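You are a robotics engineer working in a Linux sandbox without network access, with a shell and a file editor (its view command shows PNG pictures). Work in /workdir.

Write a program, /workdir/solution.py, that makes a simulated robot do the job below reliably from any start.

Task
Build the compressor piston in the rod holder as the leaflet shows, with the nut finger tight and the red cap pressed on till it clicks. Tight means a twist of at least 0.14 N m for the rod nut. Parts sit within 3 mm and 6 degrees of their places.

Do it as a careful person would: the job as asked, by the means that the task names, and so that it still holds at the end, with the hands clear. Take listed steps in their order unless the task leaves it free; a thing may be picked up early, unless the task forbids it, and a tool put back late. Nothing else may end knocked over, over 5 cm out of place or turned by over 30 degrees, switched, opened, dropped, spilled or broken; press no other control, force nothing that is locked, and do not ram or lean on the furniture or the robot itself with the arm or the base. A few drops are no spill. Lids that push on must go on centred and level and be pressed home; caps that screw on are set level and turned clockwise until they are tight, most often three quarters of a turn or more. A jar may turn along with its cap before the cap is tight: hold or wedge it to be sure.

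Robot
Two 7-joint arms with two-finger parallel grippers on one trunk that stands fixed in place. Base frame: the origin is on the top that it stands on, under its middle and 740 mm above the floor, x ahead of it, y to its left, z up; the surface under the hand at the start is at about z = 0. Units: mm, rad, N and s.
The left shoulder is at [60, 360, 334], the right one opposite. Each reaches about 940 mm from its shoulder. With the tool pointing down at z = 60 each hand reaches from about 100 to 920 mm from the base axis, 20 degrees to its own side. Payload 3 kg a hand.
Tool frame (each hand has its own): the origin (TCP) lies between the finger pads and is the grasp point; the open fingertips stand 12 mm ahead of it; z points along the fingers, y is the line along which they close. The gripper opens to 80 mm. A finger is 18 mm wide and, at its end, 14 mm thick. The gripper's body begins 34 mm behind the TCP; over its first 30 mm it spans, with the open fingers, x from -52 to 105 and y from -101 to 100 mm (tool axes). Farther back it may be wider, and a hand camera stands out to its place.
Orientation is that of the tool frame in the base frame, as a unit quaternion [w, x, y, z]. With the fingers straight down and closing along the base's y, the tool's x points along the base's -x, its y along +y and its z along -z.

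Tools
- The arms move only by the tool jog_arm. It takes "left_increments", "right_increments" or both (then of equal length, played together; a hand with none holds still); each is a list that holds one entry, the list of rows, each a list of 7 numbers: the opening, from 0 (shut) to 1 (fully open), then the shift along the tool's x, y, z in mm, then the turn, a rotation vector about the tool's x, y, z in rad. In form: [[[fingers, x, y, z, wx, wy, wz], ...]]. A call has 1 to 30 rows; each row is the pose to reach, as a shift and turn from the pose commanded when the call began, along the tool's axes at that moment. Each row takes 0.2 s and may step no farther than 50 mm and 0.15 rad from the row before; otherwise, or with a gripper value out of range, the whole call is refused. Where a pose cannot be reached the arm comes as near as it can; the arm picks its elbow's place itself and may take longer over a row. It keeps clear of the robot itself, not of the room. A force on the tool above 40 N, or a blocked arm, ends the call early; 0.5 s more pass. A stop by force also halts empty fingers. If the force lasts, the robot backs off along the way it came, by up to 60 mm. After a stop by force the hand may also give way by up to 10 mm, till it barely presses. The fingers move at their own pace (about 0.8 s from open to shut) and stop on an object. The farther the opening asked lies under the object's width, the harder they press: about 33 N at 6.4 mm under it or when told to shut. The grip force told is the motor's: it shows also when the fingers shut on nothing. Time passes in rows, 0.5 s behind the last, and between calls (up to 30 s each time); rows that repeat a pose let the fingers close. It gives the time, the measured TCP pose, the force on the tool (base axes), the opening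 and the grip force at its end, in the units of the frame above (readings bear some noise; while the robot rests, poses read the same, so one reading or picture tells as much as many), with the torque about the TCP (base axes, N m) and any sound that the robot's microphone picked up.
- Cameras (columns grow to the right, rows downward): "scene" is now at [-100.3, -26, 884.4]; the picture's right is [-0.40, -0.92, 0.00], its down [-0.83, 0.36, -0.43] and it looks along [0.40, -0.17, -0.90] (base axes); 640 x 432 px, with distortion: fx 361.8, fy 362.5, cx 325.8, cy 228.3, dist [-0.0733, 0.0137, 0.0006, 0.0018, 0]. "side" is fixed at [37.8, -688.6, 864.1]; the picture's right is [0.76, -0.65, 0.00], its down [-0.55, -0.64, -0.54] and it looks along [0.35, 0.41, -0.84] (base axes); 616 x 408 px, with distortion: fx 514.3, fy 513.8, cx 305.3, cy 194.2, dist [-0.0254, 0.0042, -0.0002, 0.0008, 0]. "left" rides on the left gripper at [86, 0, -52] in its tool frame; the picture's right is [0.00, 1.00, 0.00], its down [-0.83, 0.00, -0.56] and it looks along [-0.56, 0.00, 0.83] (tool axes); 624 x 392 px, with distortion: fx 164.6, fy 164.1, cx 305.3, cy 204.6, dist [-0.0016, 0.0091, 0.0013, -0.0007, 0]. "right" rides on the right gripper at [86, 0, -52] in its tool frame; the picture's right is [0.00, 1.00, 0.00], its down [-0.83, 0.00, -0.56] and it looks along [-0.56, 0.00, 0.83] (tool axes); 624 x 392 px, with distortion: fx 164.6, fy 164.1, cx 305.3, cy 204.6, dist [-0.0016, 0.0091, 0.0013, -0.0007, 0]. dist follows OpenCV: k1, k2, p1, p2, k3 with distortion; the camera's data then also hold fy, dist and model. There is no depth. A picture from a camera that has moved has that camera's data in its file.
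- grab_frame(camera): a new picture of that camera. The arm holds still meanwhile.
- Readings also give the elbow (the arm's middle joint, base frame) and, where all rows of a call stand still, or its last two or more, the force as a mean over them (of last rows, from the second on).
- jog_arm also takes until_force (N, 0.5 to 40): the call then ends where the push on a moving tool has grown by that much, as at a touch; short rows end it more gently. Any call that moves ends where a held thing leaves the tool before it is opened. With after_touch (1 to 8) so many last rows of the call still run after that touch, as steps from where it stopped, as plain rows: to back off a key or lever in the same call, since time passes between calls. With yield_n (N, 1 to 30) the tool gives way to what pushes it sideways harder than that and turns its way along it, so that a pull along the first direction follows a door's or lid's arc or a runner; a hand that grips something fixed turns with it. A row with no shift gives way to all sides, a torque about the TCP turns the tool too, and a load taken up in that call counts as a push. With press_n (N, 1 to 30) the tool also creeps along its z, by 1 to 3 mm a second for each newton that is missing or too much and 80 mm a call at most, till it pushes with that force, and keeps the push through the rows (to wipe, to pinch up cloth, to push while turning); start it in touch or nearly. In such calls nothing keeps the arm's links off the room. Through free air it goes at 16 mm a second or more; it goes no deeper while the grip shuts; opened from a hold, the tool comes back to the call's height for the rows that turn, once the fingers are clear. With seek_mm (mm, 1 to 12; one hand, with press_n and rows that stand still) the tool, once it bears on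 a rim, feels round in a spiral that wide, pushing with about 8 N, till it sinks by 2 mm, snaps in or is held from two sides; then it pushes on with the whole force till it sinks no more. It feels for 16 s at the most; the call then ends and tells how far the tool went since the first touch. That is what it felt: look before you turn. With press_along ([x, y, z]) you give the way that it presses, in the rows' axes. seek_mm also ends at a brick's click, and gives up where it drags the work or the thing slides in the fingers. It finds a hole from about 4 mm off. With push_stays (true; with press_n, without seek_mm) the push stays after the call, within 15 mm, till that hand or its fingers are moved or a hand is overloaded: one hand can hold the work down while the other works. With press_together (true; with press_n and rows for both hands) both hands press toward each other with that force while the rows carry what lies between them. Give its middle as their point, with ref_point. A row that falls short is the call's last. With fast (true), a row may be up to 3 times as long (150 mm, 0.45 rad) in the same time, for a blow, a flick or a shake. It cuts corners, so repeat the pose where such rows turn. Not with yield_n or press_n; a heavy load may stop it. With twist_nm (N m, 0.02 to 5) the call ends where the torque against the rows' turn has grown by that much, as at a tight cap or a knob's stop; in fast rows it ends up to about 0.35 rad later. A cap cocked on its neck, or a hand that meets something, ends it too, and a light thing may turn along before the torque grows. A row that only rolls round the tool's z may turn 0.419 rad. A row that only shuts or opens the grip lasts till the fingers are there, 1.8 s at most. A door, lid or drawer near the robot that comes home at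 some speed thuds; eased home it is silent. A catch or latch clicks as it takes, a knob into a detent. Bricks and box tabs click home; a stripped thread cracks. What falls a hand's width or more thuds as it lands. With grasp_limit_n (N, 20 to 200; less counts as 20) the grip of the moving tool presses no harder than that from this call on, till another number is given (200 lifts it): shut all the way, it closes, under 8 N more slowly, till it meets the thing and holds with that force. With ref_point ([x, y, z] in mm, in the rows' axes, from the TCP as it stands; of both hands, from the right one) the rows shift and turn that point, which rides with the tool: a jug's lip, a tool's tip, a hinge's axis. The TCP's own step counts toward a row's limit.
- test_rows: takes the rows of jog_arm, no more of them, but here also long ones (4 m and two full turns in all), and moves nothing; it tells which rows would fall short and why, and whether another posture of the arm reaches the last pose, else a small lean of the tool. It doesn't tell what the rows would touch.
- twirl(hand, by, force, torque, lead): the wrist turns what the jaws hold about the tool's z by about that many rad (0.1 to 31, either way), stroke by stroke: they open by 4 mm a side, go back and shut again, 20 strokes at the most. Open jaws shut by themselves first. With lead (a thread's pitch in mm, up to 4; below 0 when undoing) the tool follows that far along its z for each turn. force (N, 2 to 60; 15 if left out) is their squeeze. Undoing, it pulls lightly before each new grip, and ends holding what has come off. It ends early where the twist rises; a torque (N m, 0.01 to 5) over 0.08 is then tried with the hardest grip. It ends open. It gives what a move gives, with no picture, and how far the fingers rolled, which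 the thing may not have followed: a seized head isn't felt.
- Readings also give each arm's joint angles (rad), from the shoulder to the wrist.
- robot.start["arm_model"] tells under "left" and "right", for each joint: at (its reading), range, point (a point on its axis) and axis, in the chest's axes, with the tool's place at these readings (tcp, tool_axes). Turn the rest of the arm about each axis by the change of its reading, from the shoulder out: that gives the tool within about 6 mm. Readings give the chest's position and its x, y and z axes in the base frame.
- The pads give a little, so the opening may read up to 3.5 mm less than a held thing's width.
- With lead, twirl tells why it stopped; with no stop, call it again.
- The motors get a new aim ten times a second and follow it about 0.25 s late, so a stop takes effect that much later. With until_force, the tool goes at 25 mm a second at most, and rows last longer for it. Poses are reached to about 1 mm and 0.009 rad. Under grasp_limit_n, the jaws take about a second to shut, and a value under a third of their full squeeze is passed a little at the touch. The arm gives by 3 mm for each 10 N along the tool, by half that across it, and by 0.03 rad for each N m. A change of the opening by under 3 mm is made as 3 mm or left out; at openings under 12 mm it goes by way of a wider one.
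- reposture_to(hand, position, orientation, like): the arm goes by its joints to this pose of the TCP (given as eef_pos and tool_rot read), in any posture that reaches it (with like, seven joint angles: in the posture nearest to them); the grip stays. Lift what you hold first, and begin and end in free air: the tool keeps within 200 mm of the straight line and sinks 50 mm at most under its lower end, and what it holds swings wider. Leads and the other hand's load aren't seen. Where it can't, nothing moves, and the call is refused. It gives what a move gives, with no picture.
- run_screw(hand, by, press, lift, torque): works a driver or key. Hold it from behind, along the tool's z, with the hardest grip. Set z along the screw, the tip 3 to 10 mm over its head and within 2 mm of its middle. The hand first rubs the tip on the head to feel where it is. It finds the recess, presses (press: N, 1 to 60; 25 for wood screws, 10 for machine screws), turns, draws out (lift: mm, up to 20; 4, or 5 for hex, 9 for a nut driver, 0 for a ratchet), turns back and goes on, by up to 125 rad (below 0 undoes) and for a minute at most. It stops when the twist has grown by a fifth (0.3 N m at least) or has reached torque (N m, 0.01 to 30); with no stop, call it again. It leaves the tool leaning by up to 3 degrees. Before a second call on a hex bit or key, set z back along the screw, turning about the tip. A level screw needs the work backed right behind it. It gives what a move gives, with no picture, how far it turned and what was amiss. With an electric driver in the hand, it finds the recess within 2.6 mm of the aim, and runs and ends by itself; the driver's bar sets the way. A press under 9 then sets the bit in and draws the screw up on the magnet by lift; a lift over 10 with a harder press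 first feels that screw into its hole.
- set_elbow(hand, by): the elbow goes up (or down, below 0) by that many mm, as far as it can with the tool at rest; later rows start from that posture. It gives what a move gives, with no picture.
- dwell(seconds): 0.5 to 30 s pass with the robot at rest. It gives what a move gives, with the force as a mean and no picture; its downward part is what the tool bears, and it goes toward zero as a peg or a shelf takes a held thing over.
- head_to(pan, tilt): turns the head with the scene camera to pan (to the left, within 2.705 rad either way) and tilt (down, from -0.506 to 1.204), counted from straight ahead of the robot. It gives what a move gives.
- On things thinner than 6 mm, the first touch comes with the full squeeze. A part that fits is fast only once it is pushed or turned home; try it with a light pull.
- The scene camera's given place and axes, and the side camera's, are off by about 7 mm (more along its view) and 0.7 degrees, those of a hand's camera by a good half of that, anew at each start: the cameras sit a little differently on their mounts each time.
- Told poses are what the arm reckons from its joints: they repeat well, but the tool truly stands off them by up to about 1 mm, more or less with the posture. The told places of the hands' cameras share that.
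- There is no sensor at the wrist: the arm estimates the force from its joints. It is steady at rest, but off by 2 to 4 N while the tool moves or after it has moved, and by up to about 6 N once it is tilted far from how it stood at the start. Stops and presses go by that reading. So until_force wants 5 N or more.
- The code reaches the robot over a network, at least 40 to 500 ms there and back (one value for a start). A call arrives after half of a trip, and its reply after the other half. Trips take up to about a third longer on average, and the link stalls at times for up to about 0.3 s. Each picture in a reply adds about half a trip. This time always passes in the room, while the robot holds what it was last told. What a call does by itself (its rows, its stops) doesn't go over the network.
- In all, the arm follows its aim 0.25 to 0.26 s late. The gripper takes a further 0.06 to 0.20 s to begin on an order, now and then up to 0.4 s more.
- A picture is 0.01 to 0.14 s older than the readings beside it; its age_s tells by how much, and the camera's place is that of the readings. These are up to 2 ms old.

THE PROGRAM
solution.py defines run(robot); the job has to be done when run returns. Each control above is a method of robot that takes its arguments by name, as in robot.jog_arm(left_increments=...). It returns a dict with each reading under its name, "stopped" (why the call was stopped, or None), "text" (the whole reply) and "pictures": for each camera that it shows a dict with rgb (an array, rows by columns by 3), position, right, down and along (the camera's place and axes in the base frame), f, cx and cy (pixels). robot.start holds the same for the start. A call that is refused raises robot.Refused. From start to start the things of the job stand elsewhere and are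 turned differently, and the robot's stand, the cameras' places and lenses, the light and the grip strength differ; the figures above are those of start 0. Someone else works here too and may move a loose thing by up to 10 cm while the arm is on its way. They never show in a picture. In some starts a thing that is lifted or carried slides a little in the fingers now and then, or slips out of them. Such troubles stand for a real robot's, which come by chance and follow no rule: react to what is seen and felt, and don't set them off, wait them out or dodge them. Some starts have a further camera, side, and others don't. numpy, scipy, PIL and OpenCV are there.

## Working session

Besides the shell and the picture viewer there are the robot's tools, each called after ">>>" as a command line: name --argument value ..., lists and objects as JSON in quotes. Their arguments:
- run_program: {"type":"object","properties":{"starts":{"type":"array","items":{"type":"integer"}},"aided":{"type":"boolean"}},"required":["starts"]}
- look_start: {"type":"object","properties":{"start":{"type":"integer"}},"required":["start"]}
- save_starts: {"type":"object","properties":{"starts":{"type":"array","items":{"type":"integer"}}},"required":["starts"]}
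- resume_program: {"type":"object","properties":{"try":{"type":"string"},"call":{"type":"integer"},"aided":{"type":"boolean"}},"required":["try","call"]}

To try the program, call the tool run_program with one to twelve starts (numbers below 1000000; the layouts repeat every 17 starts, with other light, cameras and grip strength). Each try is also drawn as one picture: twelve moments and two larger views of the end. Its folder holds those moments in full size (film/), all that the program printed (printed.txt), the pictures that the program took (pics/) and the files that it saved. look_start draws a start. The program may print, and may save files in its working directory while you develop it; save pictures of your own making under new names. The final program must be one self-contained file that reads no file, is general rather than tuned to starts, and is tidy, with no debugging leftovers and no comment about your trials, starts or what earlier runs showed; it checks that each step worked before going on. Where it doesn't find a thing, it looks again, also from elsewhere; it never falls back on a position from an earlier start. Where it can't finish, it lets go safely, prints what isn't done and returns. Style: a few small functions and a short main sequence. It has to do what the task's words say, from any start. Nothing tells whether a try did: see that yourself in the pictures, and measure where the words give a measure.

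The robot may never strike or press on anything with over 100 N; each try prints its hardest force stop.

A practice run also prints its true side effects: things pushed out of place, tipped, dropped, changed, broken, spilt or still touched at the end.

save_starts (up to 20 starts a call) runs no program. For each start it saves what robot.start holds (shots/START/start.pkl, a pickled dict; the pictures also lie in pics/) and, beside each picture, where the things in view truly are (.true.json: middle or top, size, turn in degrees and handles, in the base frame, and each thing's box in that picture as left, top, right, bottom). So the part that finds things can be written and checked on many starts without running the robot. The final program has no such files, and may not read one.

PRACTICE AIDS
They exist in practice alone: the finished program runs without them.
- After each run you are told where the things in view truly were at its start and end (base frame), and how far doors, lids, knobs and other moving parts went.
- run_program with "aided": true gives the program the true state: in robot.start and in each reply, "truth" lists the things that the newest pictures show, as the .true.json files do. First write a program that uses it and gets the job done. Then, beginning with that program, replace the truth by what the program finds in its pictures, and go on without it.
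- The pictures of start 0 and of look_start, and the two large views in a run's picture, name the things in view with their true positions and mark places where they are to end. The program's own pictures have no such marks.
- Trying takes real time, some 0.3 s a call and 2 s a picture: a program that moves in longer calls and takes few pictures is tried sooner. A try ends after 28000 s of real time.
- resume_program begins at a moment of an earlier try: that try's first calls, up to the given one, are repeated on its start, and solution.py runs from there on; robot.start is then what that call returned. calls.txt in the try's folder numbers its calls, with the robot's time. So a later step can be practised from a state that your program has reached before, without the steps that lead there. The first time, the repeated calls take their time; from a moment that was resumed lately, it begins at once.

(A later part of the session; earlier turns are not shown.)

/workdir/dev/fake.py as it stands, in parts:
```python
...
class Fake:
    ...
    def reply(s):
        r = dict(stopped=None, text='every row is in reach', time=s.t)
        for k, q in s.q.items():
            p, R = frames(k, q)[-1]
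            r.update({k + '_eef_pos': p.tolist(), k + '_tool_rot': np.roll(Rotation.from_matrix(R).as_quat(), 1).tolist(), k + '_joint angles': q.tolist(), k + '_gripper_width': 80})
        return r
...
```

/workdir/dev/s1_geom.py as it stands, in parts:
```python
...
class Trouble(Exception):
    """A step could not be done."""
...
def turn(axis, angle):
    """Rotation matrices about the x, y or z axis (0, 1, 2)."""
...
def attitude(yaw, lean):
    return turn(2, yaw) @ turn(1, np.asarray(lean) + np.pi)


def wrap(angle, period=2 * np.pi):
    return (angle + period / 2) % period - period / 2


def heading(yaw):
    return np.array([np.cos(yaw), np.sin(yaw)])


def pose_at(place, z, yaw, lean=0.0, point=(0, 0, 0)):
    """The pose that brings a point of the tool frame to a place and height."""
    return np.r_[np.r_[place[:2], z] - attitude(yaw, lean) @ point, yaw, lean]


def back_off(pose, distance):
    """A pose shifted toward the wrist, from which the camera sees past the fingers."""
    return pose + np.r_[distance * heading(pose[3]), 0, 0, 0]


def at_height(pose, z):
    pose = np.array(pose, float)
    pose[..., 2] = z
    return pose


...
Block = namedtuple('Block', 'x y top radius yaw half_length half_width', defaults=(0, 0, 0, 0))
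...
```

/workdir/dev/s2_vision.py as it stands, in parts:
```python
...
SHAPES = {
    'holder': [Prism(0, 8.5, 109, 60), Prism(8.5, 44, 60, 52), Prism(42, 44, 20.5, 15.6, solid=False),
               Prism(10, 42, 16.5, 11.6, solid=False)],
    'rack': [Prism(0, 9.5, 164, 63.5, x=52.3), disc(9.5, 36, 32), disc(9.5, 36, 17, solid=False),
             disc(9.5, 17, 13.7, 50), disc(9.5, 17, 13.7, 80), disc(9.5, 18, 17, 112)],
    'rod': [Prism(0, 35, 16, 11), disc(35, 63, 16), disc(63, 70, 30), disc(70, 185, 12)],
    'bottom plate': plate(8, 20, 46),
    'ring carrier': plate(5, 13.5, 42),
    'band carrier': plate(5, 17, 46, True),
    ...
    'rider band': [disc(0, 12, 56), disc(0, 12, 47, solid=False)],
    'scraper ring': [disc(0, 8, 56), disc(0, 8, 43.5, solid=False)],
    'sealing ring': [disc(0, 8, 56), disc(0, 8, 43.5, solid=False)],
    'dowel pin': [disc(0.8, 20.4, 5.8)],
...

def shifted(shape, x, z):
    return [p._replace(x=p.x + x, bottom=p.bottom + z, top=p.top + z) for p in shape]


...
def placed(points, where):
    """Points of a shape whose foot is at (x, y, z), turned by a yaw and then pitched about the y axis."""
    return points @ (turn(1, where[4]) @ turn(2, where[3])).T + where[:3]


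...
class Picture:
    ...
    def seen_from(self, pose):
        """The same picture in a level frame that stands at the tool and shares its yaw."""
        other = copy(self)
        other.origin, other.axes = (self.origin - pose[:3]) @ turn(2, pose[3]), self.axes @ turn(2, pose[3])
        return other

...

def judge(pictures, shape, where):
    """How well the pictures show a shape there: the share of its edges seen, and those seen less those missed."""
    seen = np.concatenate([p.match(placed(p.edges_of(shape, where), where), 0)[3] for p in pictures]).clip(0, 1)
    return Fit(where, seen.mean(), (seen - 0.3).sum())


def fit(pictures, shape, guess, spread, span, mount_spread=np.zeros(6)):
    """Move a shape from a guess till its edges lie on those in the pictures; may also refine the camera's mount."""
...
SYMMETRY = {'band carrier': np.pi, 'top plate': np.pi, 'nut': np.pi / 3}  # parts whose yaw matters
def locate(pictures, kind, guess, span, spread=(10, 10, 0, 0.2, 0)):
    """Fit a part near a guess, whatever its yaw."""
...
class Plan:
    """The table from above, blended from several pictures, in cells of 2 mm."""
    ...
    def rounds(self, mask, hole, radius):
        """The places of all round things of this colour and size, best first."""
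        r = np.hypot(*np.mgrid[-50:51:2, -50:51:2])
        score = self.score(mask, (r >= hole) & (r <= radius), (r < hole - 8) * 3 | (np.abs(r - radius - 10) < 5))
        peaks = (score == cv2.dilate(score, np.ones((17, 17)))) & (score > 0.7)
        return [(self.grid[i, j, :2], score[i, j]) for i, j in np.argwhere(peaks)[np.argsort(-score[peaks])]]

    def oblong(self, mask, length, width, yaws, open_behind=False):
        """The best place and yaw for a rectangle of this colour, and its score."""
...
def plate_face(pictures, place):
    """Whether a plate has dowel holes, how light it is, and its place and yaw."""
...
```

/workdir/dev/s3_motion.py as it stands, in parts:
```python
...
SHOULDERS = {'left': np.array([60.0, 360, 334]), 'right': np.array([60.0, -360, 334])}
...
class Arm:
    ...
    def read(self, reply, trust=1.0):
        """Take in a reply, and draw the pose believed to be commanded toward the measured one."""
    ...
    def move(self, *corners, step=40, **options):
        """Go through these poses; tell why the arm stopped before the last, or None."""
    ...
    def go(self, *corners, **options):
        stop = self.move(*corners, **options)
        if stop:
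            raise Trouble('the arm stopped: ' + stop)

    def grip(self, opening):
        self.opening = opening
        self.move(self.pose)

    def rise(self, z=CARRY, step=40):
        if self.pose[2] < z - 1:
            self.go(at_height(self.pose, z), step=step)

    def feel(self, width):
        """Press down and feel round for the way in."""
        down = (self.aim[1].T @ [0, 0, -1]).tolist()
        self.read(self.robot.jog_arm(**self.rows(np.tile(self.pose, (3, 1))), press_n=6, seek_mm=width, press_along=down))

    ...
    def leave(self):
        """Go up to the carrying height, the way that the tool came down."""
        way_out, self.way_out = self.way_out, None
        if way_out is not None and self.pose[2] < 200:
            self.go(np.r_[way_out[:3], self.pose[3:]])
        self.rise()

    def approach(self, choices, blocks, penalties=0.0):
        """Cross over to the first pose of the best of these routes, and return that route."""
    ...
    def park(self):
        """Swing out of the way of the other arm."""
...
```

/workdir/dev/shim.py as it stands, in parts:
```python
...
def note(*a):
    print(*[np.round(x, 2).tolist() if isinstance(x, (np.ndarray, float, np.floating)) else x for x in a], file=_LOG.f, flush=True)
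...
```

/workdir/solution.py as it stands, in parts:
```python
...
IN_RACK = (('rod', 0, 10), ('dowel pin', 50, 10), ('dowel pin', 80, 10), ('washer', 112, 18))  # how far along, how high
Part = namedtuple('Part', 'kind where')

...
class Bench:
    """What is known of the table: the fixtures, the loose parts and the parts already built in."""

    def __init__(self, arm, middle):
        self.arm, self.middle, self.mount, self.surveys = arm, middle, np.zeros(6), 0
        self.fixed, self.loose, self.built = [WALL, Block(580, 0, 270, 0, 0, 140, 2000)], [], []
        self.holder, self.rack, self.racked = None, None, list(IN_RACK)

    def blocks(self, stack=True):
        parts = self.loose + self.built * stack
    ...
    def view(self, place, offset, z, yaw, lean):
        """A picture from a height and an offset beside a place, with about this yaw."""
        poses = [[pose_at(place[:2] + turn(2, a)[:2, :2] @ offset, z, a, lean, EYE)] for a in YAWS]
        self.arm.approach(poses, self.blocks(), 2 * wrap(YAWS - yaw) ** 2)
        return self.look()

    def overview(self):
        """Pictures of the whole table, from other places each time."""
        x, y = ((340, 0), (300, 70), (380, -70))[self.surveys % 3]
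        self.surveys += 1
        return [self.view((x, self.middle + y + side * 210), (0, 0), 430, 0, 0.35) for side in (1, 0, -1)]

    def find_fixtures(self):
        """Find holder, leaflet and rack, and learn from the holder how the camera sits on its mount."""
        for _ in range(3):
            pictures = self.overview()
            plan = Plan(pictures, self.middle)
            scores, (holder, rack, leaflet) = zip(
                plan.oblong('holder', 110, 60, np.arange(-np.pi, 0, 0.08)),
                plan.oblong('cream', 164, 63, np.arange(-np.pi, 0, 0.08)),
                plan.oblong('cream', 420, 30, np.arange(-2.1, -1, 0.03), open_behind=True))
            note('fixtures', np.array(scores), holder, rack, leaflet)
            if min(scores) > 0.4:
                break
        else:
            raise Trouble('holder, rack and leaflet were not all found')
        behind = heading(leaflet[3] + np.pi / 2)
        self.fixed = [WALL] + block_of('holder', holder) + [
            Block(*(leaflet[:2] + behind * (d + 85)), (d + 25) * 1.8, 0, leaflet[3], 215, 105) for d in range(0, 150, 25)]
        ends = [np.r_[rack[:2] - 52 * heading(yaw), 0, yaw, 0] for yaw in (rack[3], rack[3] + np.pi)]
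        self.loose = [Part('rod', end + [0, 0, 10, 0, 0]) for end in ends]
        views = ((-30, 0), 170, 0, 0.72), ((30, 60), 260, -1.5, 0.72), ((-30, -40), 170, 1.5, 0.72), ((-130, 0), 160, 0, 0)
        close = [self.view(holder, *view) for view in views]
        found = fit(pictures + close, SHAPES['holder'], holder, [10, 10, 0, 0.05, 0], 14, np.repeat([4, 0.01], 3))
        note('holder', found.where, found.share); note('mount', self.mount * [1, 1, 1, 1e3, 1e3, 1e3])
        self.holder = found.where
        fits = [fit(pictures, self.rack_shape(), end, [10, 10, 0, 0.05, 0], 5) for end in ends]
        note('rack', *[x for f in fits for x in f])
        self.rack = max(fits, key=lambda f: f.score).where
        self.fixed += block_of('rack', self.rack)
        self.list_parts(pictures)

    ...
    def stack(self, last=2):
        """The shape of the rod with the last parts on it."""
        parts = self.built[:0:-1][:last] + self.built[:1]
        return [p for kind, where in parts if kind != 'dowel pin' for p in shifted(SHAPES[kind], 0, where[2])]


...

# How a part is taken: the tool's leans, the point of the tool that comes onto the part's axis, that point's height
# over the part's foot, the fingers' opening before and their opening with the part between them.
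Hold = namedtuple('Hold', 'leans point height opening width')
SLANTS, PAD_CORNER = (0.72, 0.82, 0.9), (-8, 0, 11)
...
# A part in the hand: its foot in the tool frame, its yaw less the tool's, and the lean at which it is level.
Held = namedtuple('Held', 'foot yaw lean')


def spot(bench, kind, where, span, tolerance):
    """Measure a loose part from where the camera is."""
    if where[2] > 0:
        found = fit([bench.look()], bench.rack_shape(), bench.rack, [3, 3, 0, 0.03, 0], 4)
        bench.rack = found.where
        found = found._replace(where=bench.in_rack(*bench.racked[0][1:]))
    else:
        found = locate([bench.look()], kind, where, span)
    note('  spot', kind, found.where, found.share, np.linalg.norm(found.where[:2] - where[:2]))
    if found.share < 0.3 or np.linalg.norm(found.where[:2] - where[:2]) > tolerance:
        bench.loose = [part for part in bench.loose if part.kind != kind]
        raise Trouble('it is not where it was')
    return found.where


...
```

```bash
cd /workdir; dev/lg 024_start51 "STEP band"; echo =====; dev/lg 024_start53 "STEP rider band 145"; echo ====; dev/lg 024_start54 "STEP dowel"; grep -B3 -A3 "held thing left" runs/024_start5[34]/log.txt | cut -c19-230
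```

```text
STEP band carrier 140
  spot band carrier [369.01, 20.6, 0.0, 1.78, 0.0] 0.55 1.16
  spot band carrier [368.86, 20.47, 0.0, 1.78, 0.0] 0.57 0.21
  width 45.1
  held [0.83, -0.51, -2.27, 0.01, -0.02] 0.49
  goal [360.91, -180.39, 0.0, -1.56, 0.0] 0.54
  lower [0.27, 0.65, -1.8] F
  inspect [-0.31, -0.04, -1.67, -0.03, 0.0] 0.49
STEP rider band 145
  spot rider band [255.48, -506.82, 0.0, 0.0, 0.0] 0.75 2.65
  spot rider band [255.29, -506.88, 0.0, 0.0, 0.0] 0.68 0.2
  width 55.0
  held [0.85, -0.64, -1.43, 0.0, -0.06] 0.62
  goal [360.41, -180.41, 0.0, -1.56, 0.0] 0.55
  lower [0.97, 0.82, -1.92] F
  inspect [0.61, 0.86, 0.3, 0.0, 0.0] 0.53
STEP dowel pin 145
  spot dowel pin [530.19, 1.66, 10.0, -1.53, 0.0] 0.58 1.12
  spot dowel pin [530.07, 1.35, 10.0, -1.53, 0.0] 0.55 0.34
  width 4.8
  held [0.01, -1.1, -0.33, 0.0, 0.0] 0.46
  goal [360.84, -180.04, 0.0, 1.5, 0.0] 0.41
  lower [0.51, 0.39, -0.22] F
  inspect [0.42, 0.08, -1.01, 0.0, 0.0] 0.3
STEP dowel pin 145
  spot dowel pin [531.74, -29.0, 10.0, -1.53, 0.0] 0.53 0.6
  spot dowel pin [531.61, -28.99, 10.0, -1.53, 0.0] 0.52 0.13
  width 4.8
  held [0.12, -0.25, -0.51, 0.0, -0.0] 0.4
  goal [360.0, -179.84, 0.0, 1.51, 0.0] 0.38
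  lower [0.54, -0.46, 11.87] F
  felt [-0.76, 0.14, -0.23]
  inspect [-0.9, -0.83, 3.43, 0.0, 0.0] 0.31
STEP top plate 157
  spot top plate [336.11, 161.57, 0.0, 4.37, 0.0] 0.51 0.44
  spot top plate [336.0, 162.06, 0.0, 7.49, 0.0] 0.45 0.5
  width 53.1
  held [1.13, -0.32, -2.89, -0.0, 0.0] 0.58
  goal [359.51, -180.57, 0.0, 1.55, 0.0] 0.27
  lower [0.47, 0.03, -2.64] F
  inspect [0.97, -0.15, -0.42, 0.01, 0.0] 0.43
STEP washer 167
  spot washer [532.45, -61.3, 18.0, -1.54, 0.0] 0.46 0.23
  spot washer [532.4, -61.4, 18.0, -1.54, 0.0] 0.4 0.12
  width 22.4
  held [0.14, -0.33, 0.99, 0.0, -0.01] 0.41
  goal [360.44, -180.72, 0.0, -1.56, 0.0] 0.34
  lower [0.68, 0.51, 2.59] F
  felt [-1.12, -1.39, 2.69]
  lower [-0.92, -1.09, 2.69] F
  felt [-2.62, 0.81, 2.69]
  lower [-2.32, 0.61, 2.99] F
  felt [-3.92, -2.59, 3.09]
TROUBLE it did not go down
TROUBLE it is nowhere to be seen
TROUBLE it is nowhere to be seen
=====
STEP rider band 145
  spot rider band [205.26, -76.44, 0.0, 0.0, 0.0] 0.7 0.86
  spot rider band [205.19, -76.43, 0.0, 0.0, 0.0] 0.62 0.08
  width 55.2
TROUBLE the arm stopped: the held thing left the tool
  spot rider band [205.44, -76.44, 0.0, 0.0, 0.0] 0.68 0.71
  spot rider band [205.38, -76.11, 0.0, 0.0, 0.0] 0.61 0.33
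  width 55.0
  held [0.71, 0.7, -1.87, 0.0, -0.04] 0.57
  goal [359.72, 220.83, 0.0, -1.57, 0.0] 0.54
  lower [1.04, -0.74, -1.58] F
  inspect [0.09, -0.05, 5.44, 0.0, 0.0] 0.4
STEP dowel pin 145
  spot dowel pin [542.74, 405.92, 10.0, -1.15, 0.0] 0.56 0.11
  spot dowel pin [542.55, 405.8, 10.0, -1.15, 0.0] 0.39 0.22
  width 5.1
  held [0.04, -0.63, -0.82, 0.0, -0.0] 0.54
  goal [360.32, 220.93, 0.0, 4.74, 0.0] 0.41
  lower [0.68, 0.28, -0.83] F
  inspect [0.27, 1.41, 0.38, 0.0, 0.0] 0.3
STEP dowel pin 145
  spot dowel pin [555.6, 378.62, 10.0, -1.15, 0.0] 0.6 0.67
  spot dowel pin [555.68, 378.51, 10.0, -1.15, 0.0] 0.46 0.14
  width 4.8
  held [0.07, 0.32, 0.98, 0.0, 0.0] 0.46
  goal [359.8, 219.43, 0.0, 4.68, 0.0] 0.35
  lower [0.96, -0.45, 1.9] F
  inspect [0.15, -0.34, 0.11, 0.0, 0.0] 0.33
STEP top plate 157
  spot top plate [337.02, 565.62, 0.0, 1.21, 0.0] 0.49 1.89
  spot top plate [336.77, 565.53, 0.0, 4.36, 0.0] 0.38 0.27
  width 52.9
  held [-0.95, -0.48, -2.1, 0.01, -0.0] 0.6
  goal [360.17, 220.21, 0.0, 4.69, 0.0] 0.23
  lower [0.51, 0.09, -1.74] F
  inspect [-0.19, 0.57, -0.94, -0.04, 0.0] 0.41
STEP washer 167
  spot washer [568.22, 349.46, 18.0, -1.15, 0.0] 0.55 0.38
  spot washer [567.91, 349.5, 18.0, -1.15, 0.0] 0.46 0.31
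  width 22.6
  held [0.49, 0.56, 0.19, 0.0, -0.0] 0.53
  goal [359.45, 220.57, 0.0, -1.57, 0.0] 0.31
  lower [0.84, -0.36, 1.99] F
  inspect [0.14, -0.54, 0.91, 0.0, 0.0] 0.39
STEP nut 171
  spot nut [343.82, 64.87, 0.0, -0.35, 0.0] 0.63 0.89
  spot nut [343.95, 65.01, 0.0, -0.36, 0.0] 0.59 0.2
  width 18.4
  held [1.88, 0.81, -3.83, 0.03, -0.02] 0.4
  goal [360.75, 221.66, 0.0, -1.57, 0.0] 0.39
  lower [-0.44, 0.04, -2.74] F
  inspect [0.69, -1.6, 5.6, -0.0, 0.0] 0.36
  nut [-1.52, -2.23, 11.0, 0.03, 0.0] 0.51
  twirl [359.8, 220.4, 190.8] None
  twirl [359.6, 219.9, 186.4] None
  twirl [359.4, 220.0, 186.0] the twist at the wrist rose to the torque asked for
  nut [-0.37, -1.42, -1.52, -0.27, 0.0] 0.3
STEP cap 186
  spot cap [358.05, 112.65, 0.0, 0.0, 0.0] 0.73 0.65
  spot cap [358.48, 113.13, 0.0, 0.0, 0.0] 0.56 0.65
  width 18.1
  held [2.83, 0.79, -4.9, 0.0, -0.02] 0.52
  goal [360.4, 221.49, 0.0, -1.57, 0.0] 0.45
  lower [0.46, -0.14, -3.04] None
  pressed [1.16, -0.54, -4.34] snap
  inspect [-0.66, -0.86, -2.13, 0.0, 0.0] 0.6
====
STEP dowel pin 145
  spot dowel pin [553.04, 295.8, 10.0, -1.96, 0.0] 0.53 0.41
  spot dowel pin [552.73, 295.7, 10.0, -1.96, 0.0] 0.49 0.33
  width 4.8
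  held [-0.0, 0.63, 0.89, 0.0, 0.01] 0.47
  goal [359.6, 218.46, 0.0, 1.64, 0.0] 0.37
  lower [0.15, 0.8, 12.32] F
  felt [0.15, 1.7, 0.72]
  inspect [-0.55, 0.44, 1.14, 0.0, 0.0] 0.29
STEP dowel pin 145
  spot dowel pin [542.13, 269.5, 10.0, -1.95, 0.0] 0.63 1.54
  spot dowel pin [542.24, 269.77, 10.0, -1.96, 0.0] 0.49 0.28
  width 4.8
TROUBLE the arm stopped: the held thing left the tool
TROUBLE it is nowhere to be seen
TROUBLE it is nowhere to be seen
og.txt-271 jog_arm l pick/grip t 403.0 p [206.0, -77.0, 17.6] w 55.2 F [0.2, 1.2, 0.1] q [0.44, 0.89, 0.74, 1.96, -0.32, 1.21, 0.61]  
og.txt-  width 55.2
og.txt-272 jog_arm l pick/go t 404.6 p [206.1, -77.8, 54.7] w 4.0 F [0.6, 0.8, -1.2] q [0.4, 0.81, 0.78, 1.98, -0.28, 1.26, 0.61]  
og.txt:TROUBLE the arm stopped: stopped in row 5 (left hand): the held thing left the tool; the commanded pose is now the measured one
og.txt-273 jog_arm l grip t 405.6 p [205.8, -77.7, 54.4] w 72.1 F [-0.1, 1.3, -1.4] q [0.4, 0.81, 0.78, 1.98, -0.28, 1.26, 0.61]  
og.txt-274 jog_arm l pick/claim/overview/view/approach/leave/go t 408.0 p [206.7, -76.6, 355.0] w 72.1 F [2.2, 1.2, -0.9] q [0.16, 0.3, 1.08, 1.81, 0.08, 1.83, 0.52]  
og.txt-276 jog_arm l pick/claim/overview/view/approach/go t 413.7 p [363.3, 498.4, 350.1] w 72.1 F [0.8, 1.1, -0.3] q [-0.67, -0.48, 0.28, 2.45, -0.02, 1.48, -0.44]  

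og.txt-  width 40.6
og.txt-107 jog_arm l pick/go t 187.0 p [201.5, 545.7, 63.7] w 40.6 F [-0.5, 1.2, 1.6] q [-0.74, 0.17, -0.13, 2.74, -0.05, 0.95, -0.05]  
og.txt-108 jog_arm l place/approach/leave/go t 188.6 p [201.4, 545.9, 202.8] w 0.0 F [-0.6, 1.7, 2.1] q [-0.78, -0.28, -0.1, 2.73, -0.08, 1.4, -0.04]  heard: thud
og.txt:TROUBLE the arm stopped: stopped in row 4 (left hand): the held thing left the tool; the commanded pose is now the measured one
og.txt-109 jog_arm l grip t 190.5 p [201.4, 545.7, 202.7] w 65.9 F [-0.9, 1.6, 3.5] q [-0.78, -0.28, -0.1, 2.73, -0.08, 1.4, -0.04]  
og.txt-110 jog_arm l pick/approach/leave/rise/go t 192.0 p [201.8, 546.0, 255.3] w 65.9 F [-0.1, 0.3, 2.4] q [-0.77, -0.39, -0.1, 2.67, -0.08, 1.57, -0.04]  
og.txt-112 jog_arm l pick/approach/go t 197.8 p [276.1, 308.9, 63.6] w 65.9 F [-0.1, 1.8, 3.9] q [-0.34, 0.06, 0.26, 2.93, 0.83, 0.8, 0.18]  

og.txt-343 jog_arm l pick/go t 581.0 p [545.1, 272.6, 78.1] w 4.8 F [-0.2, 1.4, -0.6] q [0.33, 0.33, -0.14, 2.41, 0.12, 0.41, -2.26]  
og.txt-344 jog_arm l place/approach/leave/go t 583.0 p [543.0, 270.7, 255.3] w 4.8 F [0.4, 1.2, 2.1] q [0.34, -0.07, -0.16, 2.37, -0.02, 0.84, -2.16]  
og.txt-346 jog_arm l place/approach/go t 586.0 p [478.0, 144.4, 254.1] w 0.0 F [1.0, 2.5, 1.5] q [0.44, -0.13, 0.04, 2.43, 0.0, 0.83, -1.09]  heard: thud
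og.txt:TROUBLE the arm stopped: stopped in row 9 (left hand): the held thing left the tool; the commanded pose is now the measured one
og.txt-347 jog_arm l grip t 587.2 p [478.0, 144.5, 254.0] w 19.8 F [1.2, 2.4, 1.6] q [0.44, -0.13, 0.04, 2.43, 0.0, 0.83, -1.09]  
og.txt-349 jog_arm l pick/claim/overview/view/approach/go t 592.4 p [443.0, 369.7, 351.9] w 19.8 F [0.8, 0.4, 2.5] q [0.06, -0.3, -0.08, 2.29, -0.03, 1.49, 0.0]  
og.txt-350 PIC pick/claim/overview/view/look
```

```bash
cd /workdir; python - <<'E'
s=open('/workdir/dev/s2_vision.py').read()
s=s.replace('''def shifted(shape, x, z):
    return [p._replace(x=p.x + x, bottom=p.bottom + z, top=p.top + z) for p in shape]''','''def assembly(members):
    """One shape from parts given as kind, x and z; what comes later in the list fills the holes of what came before."""
    return [p._replace(x=p.x + x, bottom=p.bottom + z, top=p.top + z) for kind, x, z in members for p in SHAPES[kind]]''')
open('/workdir/dev/s2_vision.py','w').write(s)
E
cat > dev/s4_job.py <<'E'
# ---------------------------------------------------------------- the bench

# Parts in the leaflet's order: kind, and the foot's place along the holder and its height once it is seated.
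Member = namedtuple('Member', 'kind x z')
STEPS = [Member(*step) for step in (
    ('rod', 0, 10), ('bottom plate', 0, 80), ('rider band', 0, 88), ('ring carrier', 0, 100), ('scraper ring', 0, 105),
    ('ring carrier', 0, 113.5), ('sealing ring', 0, 118.5), ('ring carrier', 0, 127), ('sealing ring', 0, 132),
    ('band carrier', 0, 140), ('rider band', 0, 145), ('dowel pin', -17, 145), ('dowel pin', 17, 145),
    ('top plate', 0, 157), ('washer', 0, 167), ('nut', 0, 171), ('cap', 0, 186))]
IN_RACK = [Member('rod', 0, 10), Member('dowel pin', 50, 10), Member('dowel pin', 80, 10), Member('washer', 112, 18)]
ROUNDS = {'rider band': (23, 28), 'scraper ring': (22, 28), 'sealing ring': (22, 28), 'nut': (5, 10), 'cap': (0, 9)}
EYE = (86, 0, -52)  # the camera in the tool frame
YAWS = np.radians(np.arange(-180, 180, 15))
WALL = Block(1000, 0, 450, 0, 0, 300, 2000)
Part = namedtuple('Part', 'kind where')


def blocks_of(shape, where):
    return [Block(*placed(np.array([p.x, 0, p.top]), where), *(
        (0, where[3], p.length / 2, p.width / 2) if p.sides == 4 else (p.length / 2,))) for p in shape if p.solid]


def seat_of(member, where):
    """Where a member is, in an assembly that stands at `where`."""
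    return np.r_[placed(np.array([member.x, 0, member.z]), where), where[3:]]


class Bench:
    """What is known of the table: the fixtures, the loose parts and the parts already built in."""

    def __init__(self, arm, middle):
        self.arm, self.middle, self.mount, self.surveys = arm, middle, np.zeros(6), 0
        self.fixed = [WALL, Block(580, 0, 270, 0, 0, 140, 2000)]
        self.loose, self.racked, self.built = [], list(IN_RACK), []
        self.holder = self.stack = self.rack = None

    def blocks(self, stack=True):
        things = [(SHAPES[kind], where) for kind, where in self.loose]
        if self.rack is not None:
            things += [(self.rack_shape(), self.rack), (assembly(self.built[:2] + self.built[2:][-2:]) * stack, self.stack)]
        return self.fixed + [block for thing in things for block in blocks_of(*thing)]

    def rack_shape(self):
        return SHAPES['rack'] + assembly(self.racked)

    def stack_shape(self):
        """The rod with the parts that show on top, or else the empty holder."""
        return assembly(self.built[:0:-1][:4] + self.built[:1]) or SHAPES['holder']

    def look(self):
        side = self.arm.side
        return Picture(self.arm.robot.grab_frame(camera=side)['pictures'][side], self.mount)

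    def view(self, place, offset, z, yaw, lean):
        """A picture from a height and an offset beside a place, with about this yaw."""
        poses = [[pose_at(place[:2] + turn(2, a)[:2, :2] @ offset, z, a, lean, EYE)] for a in YAWS]
        self.arm.approach(poses, self.blocks(), 2 * wrap(YAWS - yaw) ** 2)
        return self.look()

    def overview(self):
        """Pictures of the whole table, from other places each time."""
        x, y = ((340, 0), (300, 70), (380, -70))[self.surveys % 3]
        self.surveys += 1
        return [self.view((x, self.middle + y + side * 210), (0, 0), 430, 0, 0.35) for side in (1, 0, -1)]

    def find_fixtures(self):
        """Find holder, leaflet and rack, and learn from the holder how the camera sits on its mount."""
        for _ in range(3):
            pictures = self.overview()
            plan = Plan(pictures, self.middle)
            scores, (holder, rack, leaflet) = zip(
                plan.oblong('holder', 110, 60, np.arange(-np.pi, 0, 0.08)),
                plan.oblong('cream', 164, 63, np.arange(-np.pi, 0, 0.08)),
                plan.oblong('cream', 420, 30, np.arange(-2.1, -1, 0.03), open_behind=True))
            note('fixtures', np.array(scores), holder, rack, leaflet)
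            if min(scores) > 0.4:
                break
        else:
            raise Trouble('holder, rack and leaflet were not all found')
        behind = heading(leaflet[3] + np.pi / 2)
        self.fixed = [WALL] + blocks_of(SHAPES['holder'], holder) + [
            Block(*(leaflet[:2] + behind * (d + 85)), (d + 25) * 1.8, 0, leaflet[3], 215, 105) for d in range(0, 150, 25)]
        ends = [np.r_[rack[:2] - 52 * heading(yaw), 0, yaw, 0] for yaw in (rack[3], rack[3] + np.pi)]
        self.loose = [Part('rod', seat_of(IN_RACK[0], end)) for end in ends]
        views = ((-30, 0), 170, 0, 0.72), ((30, 60), 260, -1.5, 0.72), ((-30, -40), 170, 1.5, 0.72), ((-130, 0), 160, 0, 0)
        close = [self.view(holder, *view) for view in views]
        found = fit(pictures + close, SHAPES['holder'], holder, [10, 10, 0, 0.05, 0], 14, np.repeat([4, 0.01], 3))
        note('holder', found.where, found.share); note('mount', self.mount * [1, 1, 1, 1e3, 1e3, 1e3])
        self.holder = self.stack = found.where
        fits = [fit(pictures, self.rack_shape(), end, [10, 10, 0, 0.05, 0], 5) for end in ends]
        note('rack', *[x for f in fits for x in f])
        self.rack = max(fits, key=lambda f: f.score).where
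        self.list_parts(pictures)

    def list_parts(self, pictures):
        plan, built = Plan(pictures, self.middle), [member.kind for member in self.built]
        self.loose = [Part(kind, np.r_[place, 0, 0, 0]) for kind, size in ROUNDS.items()
                      for place, _ in plan.rounds(kind, *size)]
        faces = sorted((plate_face(pictures, place) for place, _ in plan.rounds('plate', 9, 25)), key=lambda f: f[1])
        plain, holed = [w for holes, _, w in faces if not holes], [w for holes, _, w in faces[::-1] if holes]
        for places, first, rest in ((plain, 'bottom plate', 'ring carrier'), (holed, 'band carrier', 'top plate')):
            self.loose += [Part(rest if k or first in built else first, where) for k, where in enumerate(places)]
        for p in self.loose: note('  loose', *p)

    def claim(self, kind):
        """Strike a part of this kind off the list and tell where it was seen; those by the arm's base come last."""
        for looks in range(4):
            if looks:
                self.list_parts(self.overview())
            found = [k for k, part in enumerate(self.loose) if part.kind == kind]
            if found:
                awkward = [1000 * (np.linalg.norm(self.loose[k].where[:2] - SHOULDERS[self.arm.side][:2]) < 200)
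                           + np.linalg.norm(self.loose[k].where[:2] - self.holder[:2]) for k in found]
                return self.loose.pop(found[np.argmin(awkward)]).where
        raise Trouble('it is nowhere to be seen')


# ---------------------------------------------------------------- the job

# How a part is taken: the tool's leans, the point of the tool that comes onto the part's axis, that point's height
# over the part's foot, the fingers' opening before and their opening with the part between them.
Hold = namedtuple('Hold', 'leans point height opening width')
STEEP, GENTLE, CORNER = (0.72, 0.82, 0.9), (0.45, 0.65, 0.85), (-8, 0, 11)
HOLDS = {
    'rod': Hold((0,), (0, 0, 0), 156, 44, 11.5),
    'bottom plate': Hold(STEEP[:1], CORNER, 13, 66, 45.1),
    'ring carrier': Hold(STEEP, CORNER, 8, 66, 40.8),
    'band carrier': Hold(STEEP, CORNER, 10, 66, 45.1),
    'top plate': Hold(STEEP[:2], CORNER, 3.5, 70, 53),
    'rider band': Hold(STEEP[:2], CORNER, 4, 72, 55),
    'scraper ring': Hold(STEEP[:2], CORNER, 3, 72, 55),
    'sealing ring': Hold(STEEP[:2], CORNER, 3, 72, 55),
    'dowel pin': Hold((0,), (-3.5, 0, 0), 25.5, 20, 4.9),
    'washer': Hold(GENTLE, (-7, 0, 11), 2.6, 40, 22.5),
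    'nut': Hold(GENTLE, (-6, 0, 11), 4.5, 36, 18.4),
    'cap': Hold(GENTLE, (-6, 0, 11), 5, 36, 18.1),
}
KEYED = ('rod', 'band carrier', 'top plate')  # these go in two ways round only
THREAD_START = 182  # height of the nut's foot before it is turned
# A part in the hand: its foot in the tool frame, its yaw less the tool's, and the lean at which it is level.
Held = namedtuple('Held', 'foot yaw lean')


def spot(bench, kind, where, span, tolerance):
    """Measure a part, or the rack that it stands in, from where the camera is."""
    if where[2] > 0:
        found = fit([bench.look()], bench.rack_shape(), bench.rack, [3, 3, 0, 0.03, 0], 4)
        bench.rack = found.where
        found = found._replace(where=seat_of(next(m for m in IN_RACK if m not in bench.built_from + bench.racked), bench.rack))
    else:
        found = locate([bench.look()], kind, where, span)
    note('  spot', kind, found.where, found.share, np.linalg.norm(found.where[:2] - where[:2]))
    if found.share < 0.3 or np.linalg.norm(found.where[:2] - where[:2]) > tolerance:
        raise Trouble('it is not where it was')
    return found.where


class Errand:
    """One part's way from the table to its seat."""

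    def __init__(self, bench, step):
        self.bench, self.arm, self.step, self.kind, self.hold = bench, bench.arm, step, step.kind, HOLDS[step.kind]
        self.slot = next((member for member in bench.racked if member.kind == step.kind), None)
        self.held = self.source = self.bias = None

    def spot(self, where, span, tolerance):
        """Measure the part, or the rack that it stands in, from where the camera is."""
        bench = self.bench
        if self.slot:
            found = fit([bench.look()], bench.rack_shape() + assembly([self.slot]), bench.rack, [3, 3, 0, 0.03, 0], 4)
            bench.rack = found.where
            found = found._replace(where=seat_of(self.slot, bench.rack))
        else:
            found = locate([bench.look()], self.kind, where, span)
        note('  spot', self.kind, found.where, found.share, np.linalg.norm(found.where[:2] - where[:2]))
        if found.share < 0.3 or np.linalg.norm(found.where[:2] - where[:2]) > tolerance:
            raise Trouble('it is not where it was')
        return found.where

    def pick(self):
        """Take the part up, looking at it again on the way down."""
        arm, hold = self.arm, self.hold

        def way_down(yaw, lean):
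            grasp = pose_at(where, where[2] + hold.height, yaw, lean, hold.point)
            return [grasp + [0, 0, 42, 0, 0], grasp]

        where = seat_of(self.slot, self.bench.rack) if self.slot else self.bench.claim(self.kind)
        self.bench.racked = [member for member in self.bench.racked if member != self.slot]
        arm.opening = hold.opening
        leans = hold.leans if self.step.z >= 100 else hold.leans[:1]
        choices = [way_down(yaw, lean) for lean in leans for yaw in YAWS]
        yaw, lean = arm.approach(choices, self.bench.blocks(), np.repeat(np.arange(len(leans)) / 2, len(YAWS)))[0, 3:]
        where = self.spot(where, 10, 14)
        if self.kind == 'nut':
            yaw += wrap(where[3] + np.pi / 2 - yaw, np.pi / 3)
        over, grasp = way_down(yaw, lean)
        arm.go(over)
        arm.go(grasp, step=10, until_force=10)
        where = self.source = self.spot(where, 3, 5)
        over, grasp = way_down(yaw, lean)
        arm.go(grasp)
        arm.grip(0)
        note('  width', arm.width)
        self.slot = None
        self.check_grip()
        self.held = Held(hold.point + attitude(0, lean).T @ [0, 0, -hold.height], where[3] - yaw, lean)
        self.bias = self.offset_in_hand(self.bench.look())
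        arm.go(over, step=10)

    def check_grip(self):
        if abs(self.arm.width - self.hold.width) > 2:
            raise Trouble('it is not between the fingers')

    def in_hand(self):
        """Where the part should be, in a level frame at the tool."""
        lean = self.arm.pose[4]
        return np.r_[attitude(0, lean) @ self.held.foot, self.held.yaw, lean - self.held.lean]

    def offset_in_hand(self, picture):
        """How far from there the picture shows it."""
        spread = [2 if self.held.lean > 0.2 else 0.3, 0.5, 3, 0.1 * (self.kind in SYMMETRY), 0.02]
        picture = picture.seen_from(np.r_[self.arm.position, self.arm.pose[3:]])
        found = fit([picture], SHAPES[self.kind], self.in_hand(), spread, 4)
        note('  held', found.where - self.in_hand(), found.share)
        return found.where - self.in_hand()

    def aim(self):
        """From one picture: how the part now sits in the fingers, and where its foot belongs."""
        bench, picture, lean = self.bench, self.bench.look(), self.arm.pose[4]
        self.check_grip()
        now = self.in_hand() + self.offset_in_hand(picture) - self.bias * [1, 0, 1, 0, 1]
        note('  slid', now - self.in_hand())
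        self.held = Held(attitude(0, lean).T @ now[:3], now[3], lean - now[4])
        dowelled = self.kind in ('dowel pin', 'top plate')
        found = fit([picture], bench.stack_shape(), bench.stack, [2, 2, 0, 0.05 * dowelled, 0], 3)
        note('  goal', found.where, found.share)
        bench.stack = found.where

    def way_to_seat(self, yaw):
        goal = seat_of(self.step, self.bench.stack)
        seated = pose_at(goal, THREAD_START if self.kind == 'nut' else goal[2], yaw, self.held.lean, self.held.foot)
        clear = 62 if self.kind == 'rod' else 205
        return [pose_at(goal, clear, yaw, self.held.lean, self.held.foot), seated]

    def lower(self, seated):
        """Lower the part till it bears, feeling round where it catches; tell how high it stays."""
        arm = self.arm
        for feels_left in (2, 1, 0):
            stop = arm.move(at_height(arm.pose, seated[2] - 5), step=6, until_force=8)
            note('  lower', arm.position - seated[:3], stop)
            self.check_grip()
            high = arm.position[2] - seated[2]
            if high < 2.8 or not feels_left or (self.kind == 'top plate' and high < 12):
                return high
            arm.feel(3)
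            note('  felt', arm.position - seated[:3])

    def place(self):
        """Bring the part over its seat, aim by a picture of both, and put it down."""
        arm, bench = self.arm, self.bench
        if self.kind == 'dowel pin':
            yaws = bench.stack[3] + np.pi * (self.step.x > 0) + np.array([0, -0.25, 0.25])
        else:
            yaws = bench.stack[3] - self.held.yaw + np.array([0, np.pi]) if self.kind in KEYED else YAWS
        routes = [[back_off(way[0], 70 if self.held.lean > 0.2 else 35), *way] for way in map(self.way_to_seat, yaws)]
        beside = arm.approach(routes, bench.blocks(stack=False), 0.3 * (len(yaws) == 3) * (np.arange(len(yaws)) > 0))[0]
        for twist in (0, 0.05, -0.05, 0.1, -0.1):
            self.aim()
            yaw = beside[3]
            if self.kind in KEYED:
                yaw += wrap(bench.stack[3] - self.held.yaw - yaw, np.pi) + twist
            over, seated = self.way_to_seat(yaw)
            arm.go(over)
            if self.lower(seated) < 2.8:
                return over
            arm.go(at_height(arm.pose, over[2]), step=10)
            arm.go(beside)
        raise Trouble('it does not go down onto its seat')

    def finish(self, over):
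        arm, bench = self.arm, self.bench
        if self.kind == 'cap':
            arm.move(arm.pose - [0, 0, 10, 0, 0], step=2, until_force=18)
            note('  pressed', arm.position, arm.reply.get('heard'))
        if self.kind == 'top plate':
            error = wrap(bench.holder[3] - self.held.yaw - arm.pose[3], np.pi)
            note('  align', error)
            arm.go(pose_at(arm.pose[:3] + attitude(*arm.pose[3:]) @ self.held.foot, self.step.z, arm.pose[3] + error,
                           self.held.lean, self.held.foot))
        yaw = arm.pose[3] + self.held.yaw
        arm.grip(self.hold.opening)
        self.held = None
        arm.go(at_height(arm.pose, over[2]), step=15)
        if self.kind == 'nut':
            tighten(bench, yaw)
        bench.built.append(self.step)


def tighten(bench, yaw):
    arm, nut = bench.arm, np.r_[bench.stack[:2], THREAD_START, yaw, 0]
    yaws = yaw + np.pi / 2 + np.arange(6) * np.pi / 3
    over, grasp = arm.approach([[pose_at(nut, 225, a), pose_at(nut, 197, a)] for a in yaws], bench.blocks(stack=False))
    found = fit([bench.look()], SHAPES['nut'], nut, [1, 1, 4, 0.1, 0], 3)
    note('  nut', found.where - nut, found.share)
    arm.go(grasp, step=6, until_force=10)
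    for _ in range(4):
        arm.read(arm.robot.twirl(hand=arm.side, by=20, lead=1.75, torque=0.25))
        note('  twirl', arm.position, arm.reply['stopped'])
        if arm.reply['stopped']:
            break
    arm.opening = 36
    arm.rise(225)
    found = locate([bench.look()], 'nut', nut - [0, 0, 11, 0, 0], 3, [1, 1, 4, 0.2, 0])
    note('  nut', found.where - nut, found.share)


def run(robot):
    score, holder = Plan([Picture(robot.start['pictures']['scene'], np.zeros(6))], 0).oblong(
        'holder', 110, 60, np.radians([-120, -90, -60, 0]))
    arm = Arm(robot, 'right' if holder[1] < 0 else 'left')
    Arm(robot, arm.other).park()
    arm.rise(400)
    bench = Bench(arm, holder[1])
    bench.find_fixtures()
    for step in STEPS:
        note('STEP', *step)
        errand = Errand(bench, step)
        for attempt in range(3):
            try:
                errand.pick()
                errand.finish(errand.place())
                break
            except Trouble as trouble:
                print(step.kind, step.z, str(trouble)[-70:])
                note('TROUBLE', trouble)
                bench.look()
                if arm.opening == 0 and arm.width > 3 and arm.pose[2] > 60:
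                    return
                arm.grip(errand.hold.opening)
                bench.list_parts(bench.overview())
        else:
            return
    arm.leave()
    print('done')
E
python - <<'E'
s=open('/workdir/dev/s4_job.py').read()
a=s.index("def spot(bench, kind"); b=s.index("class Errand")
open('/workdir/dev/s4_job.py','w').write(s[:a]+s[b:])
E
dev/mk
```

```text
911 solution.py
```

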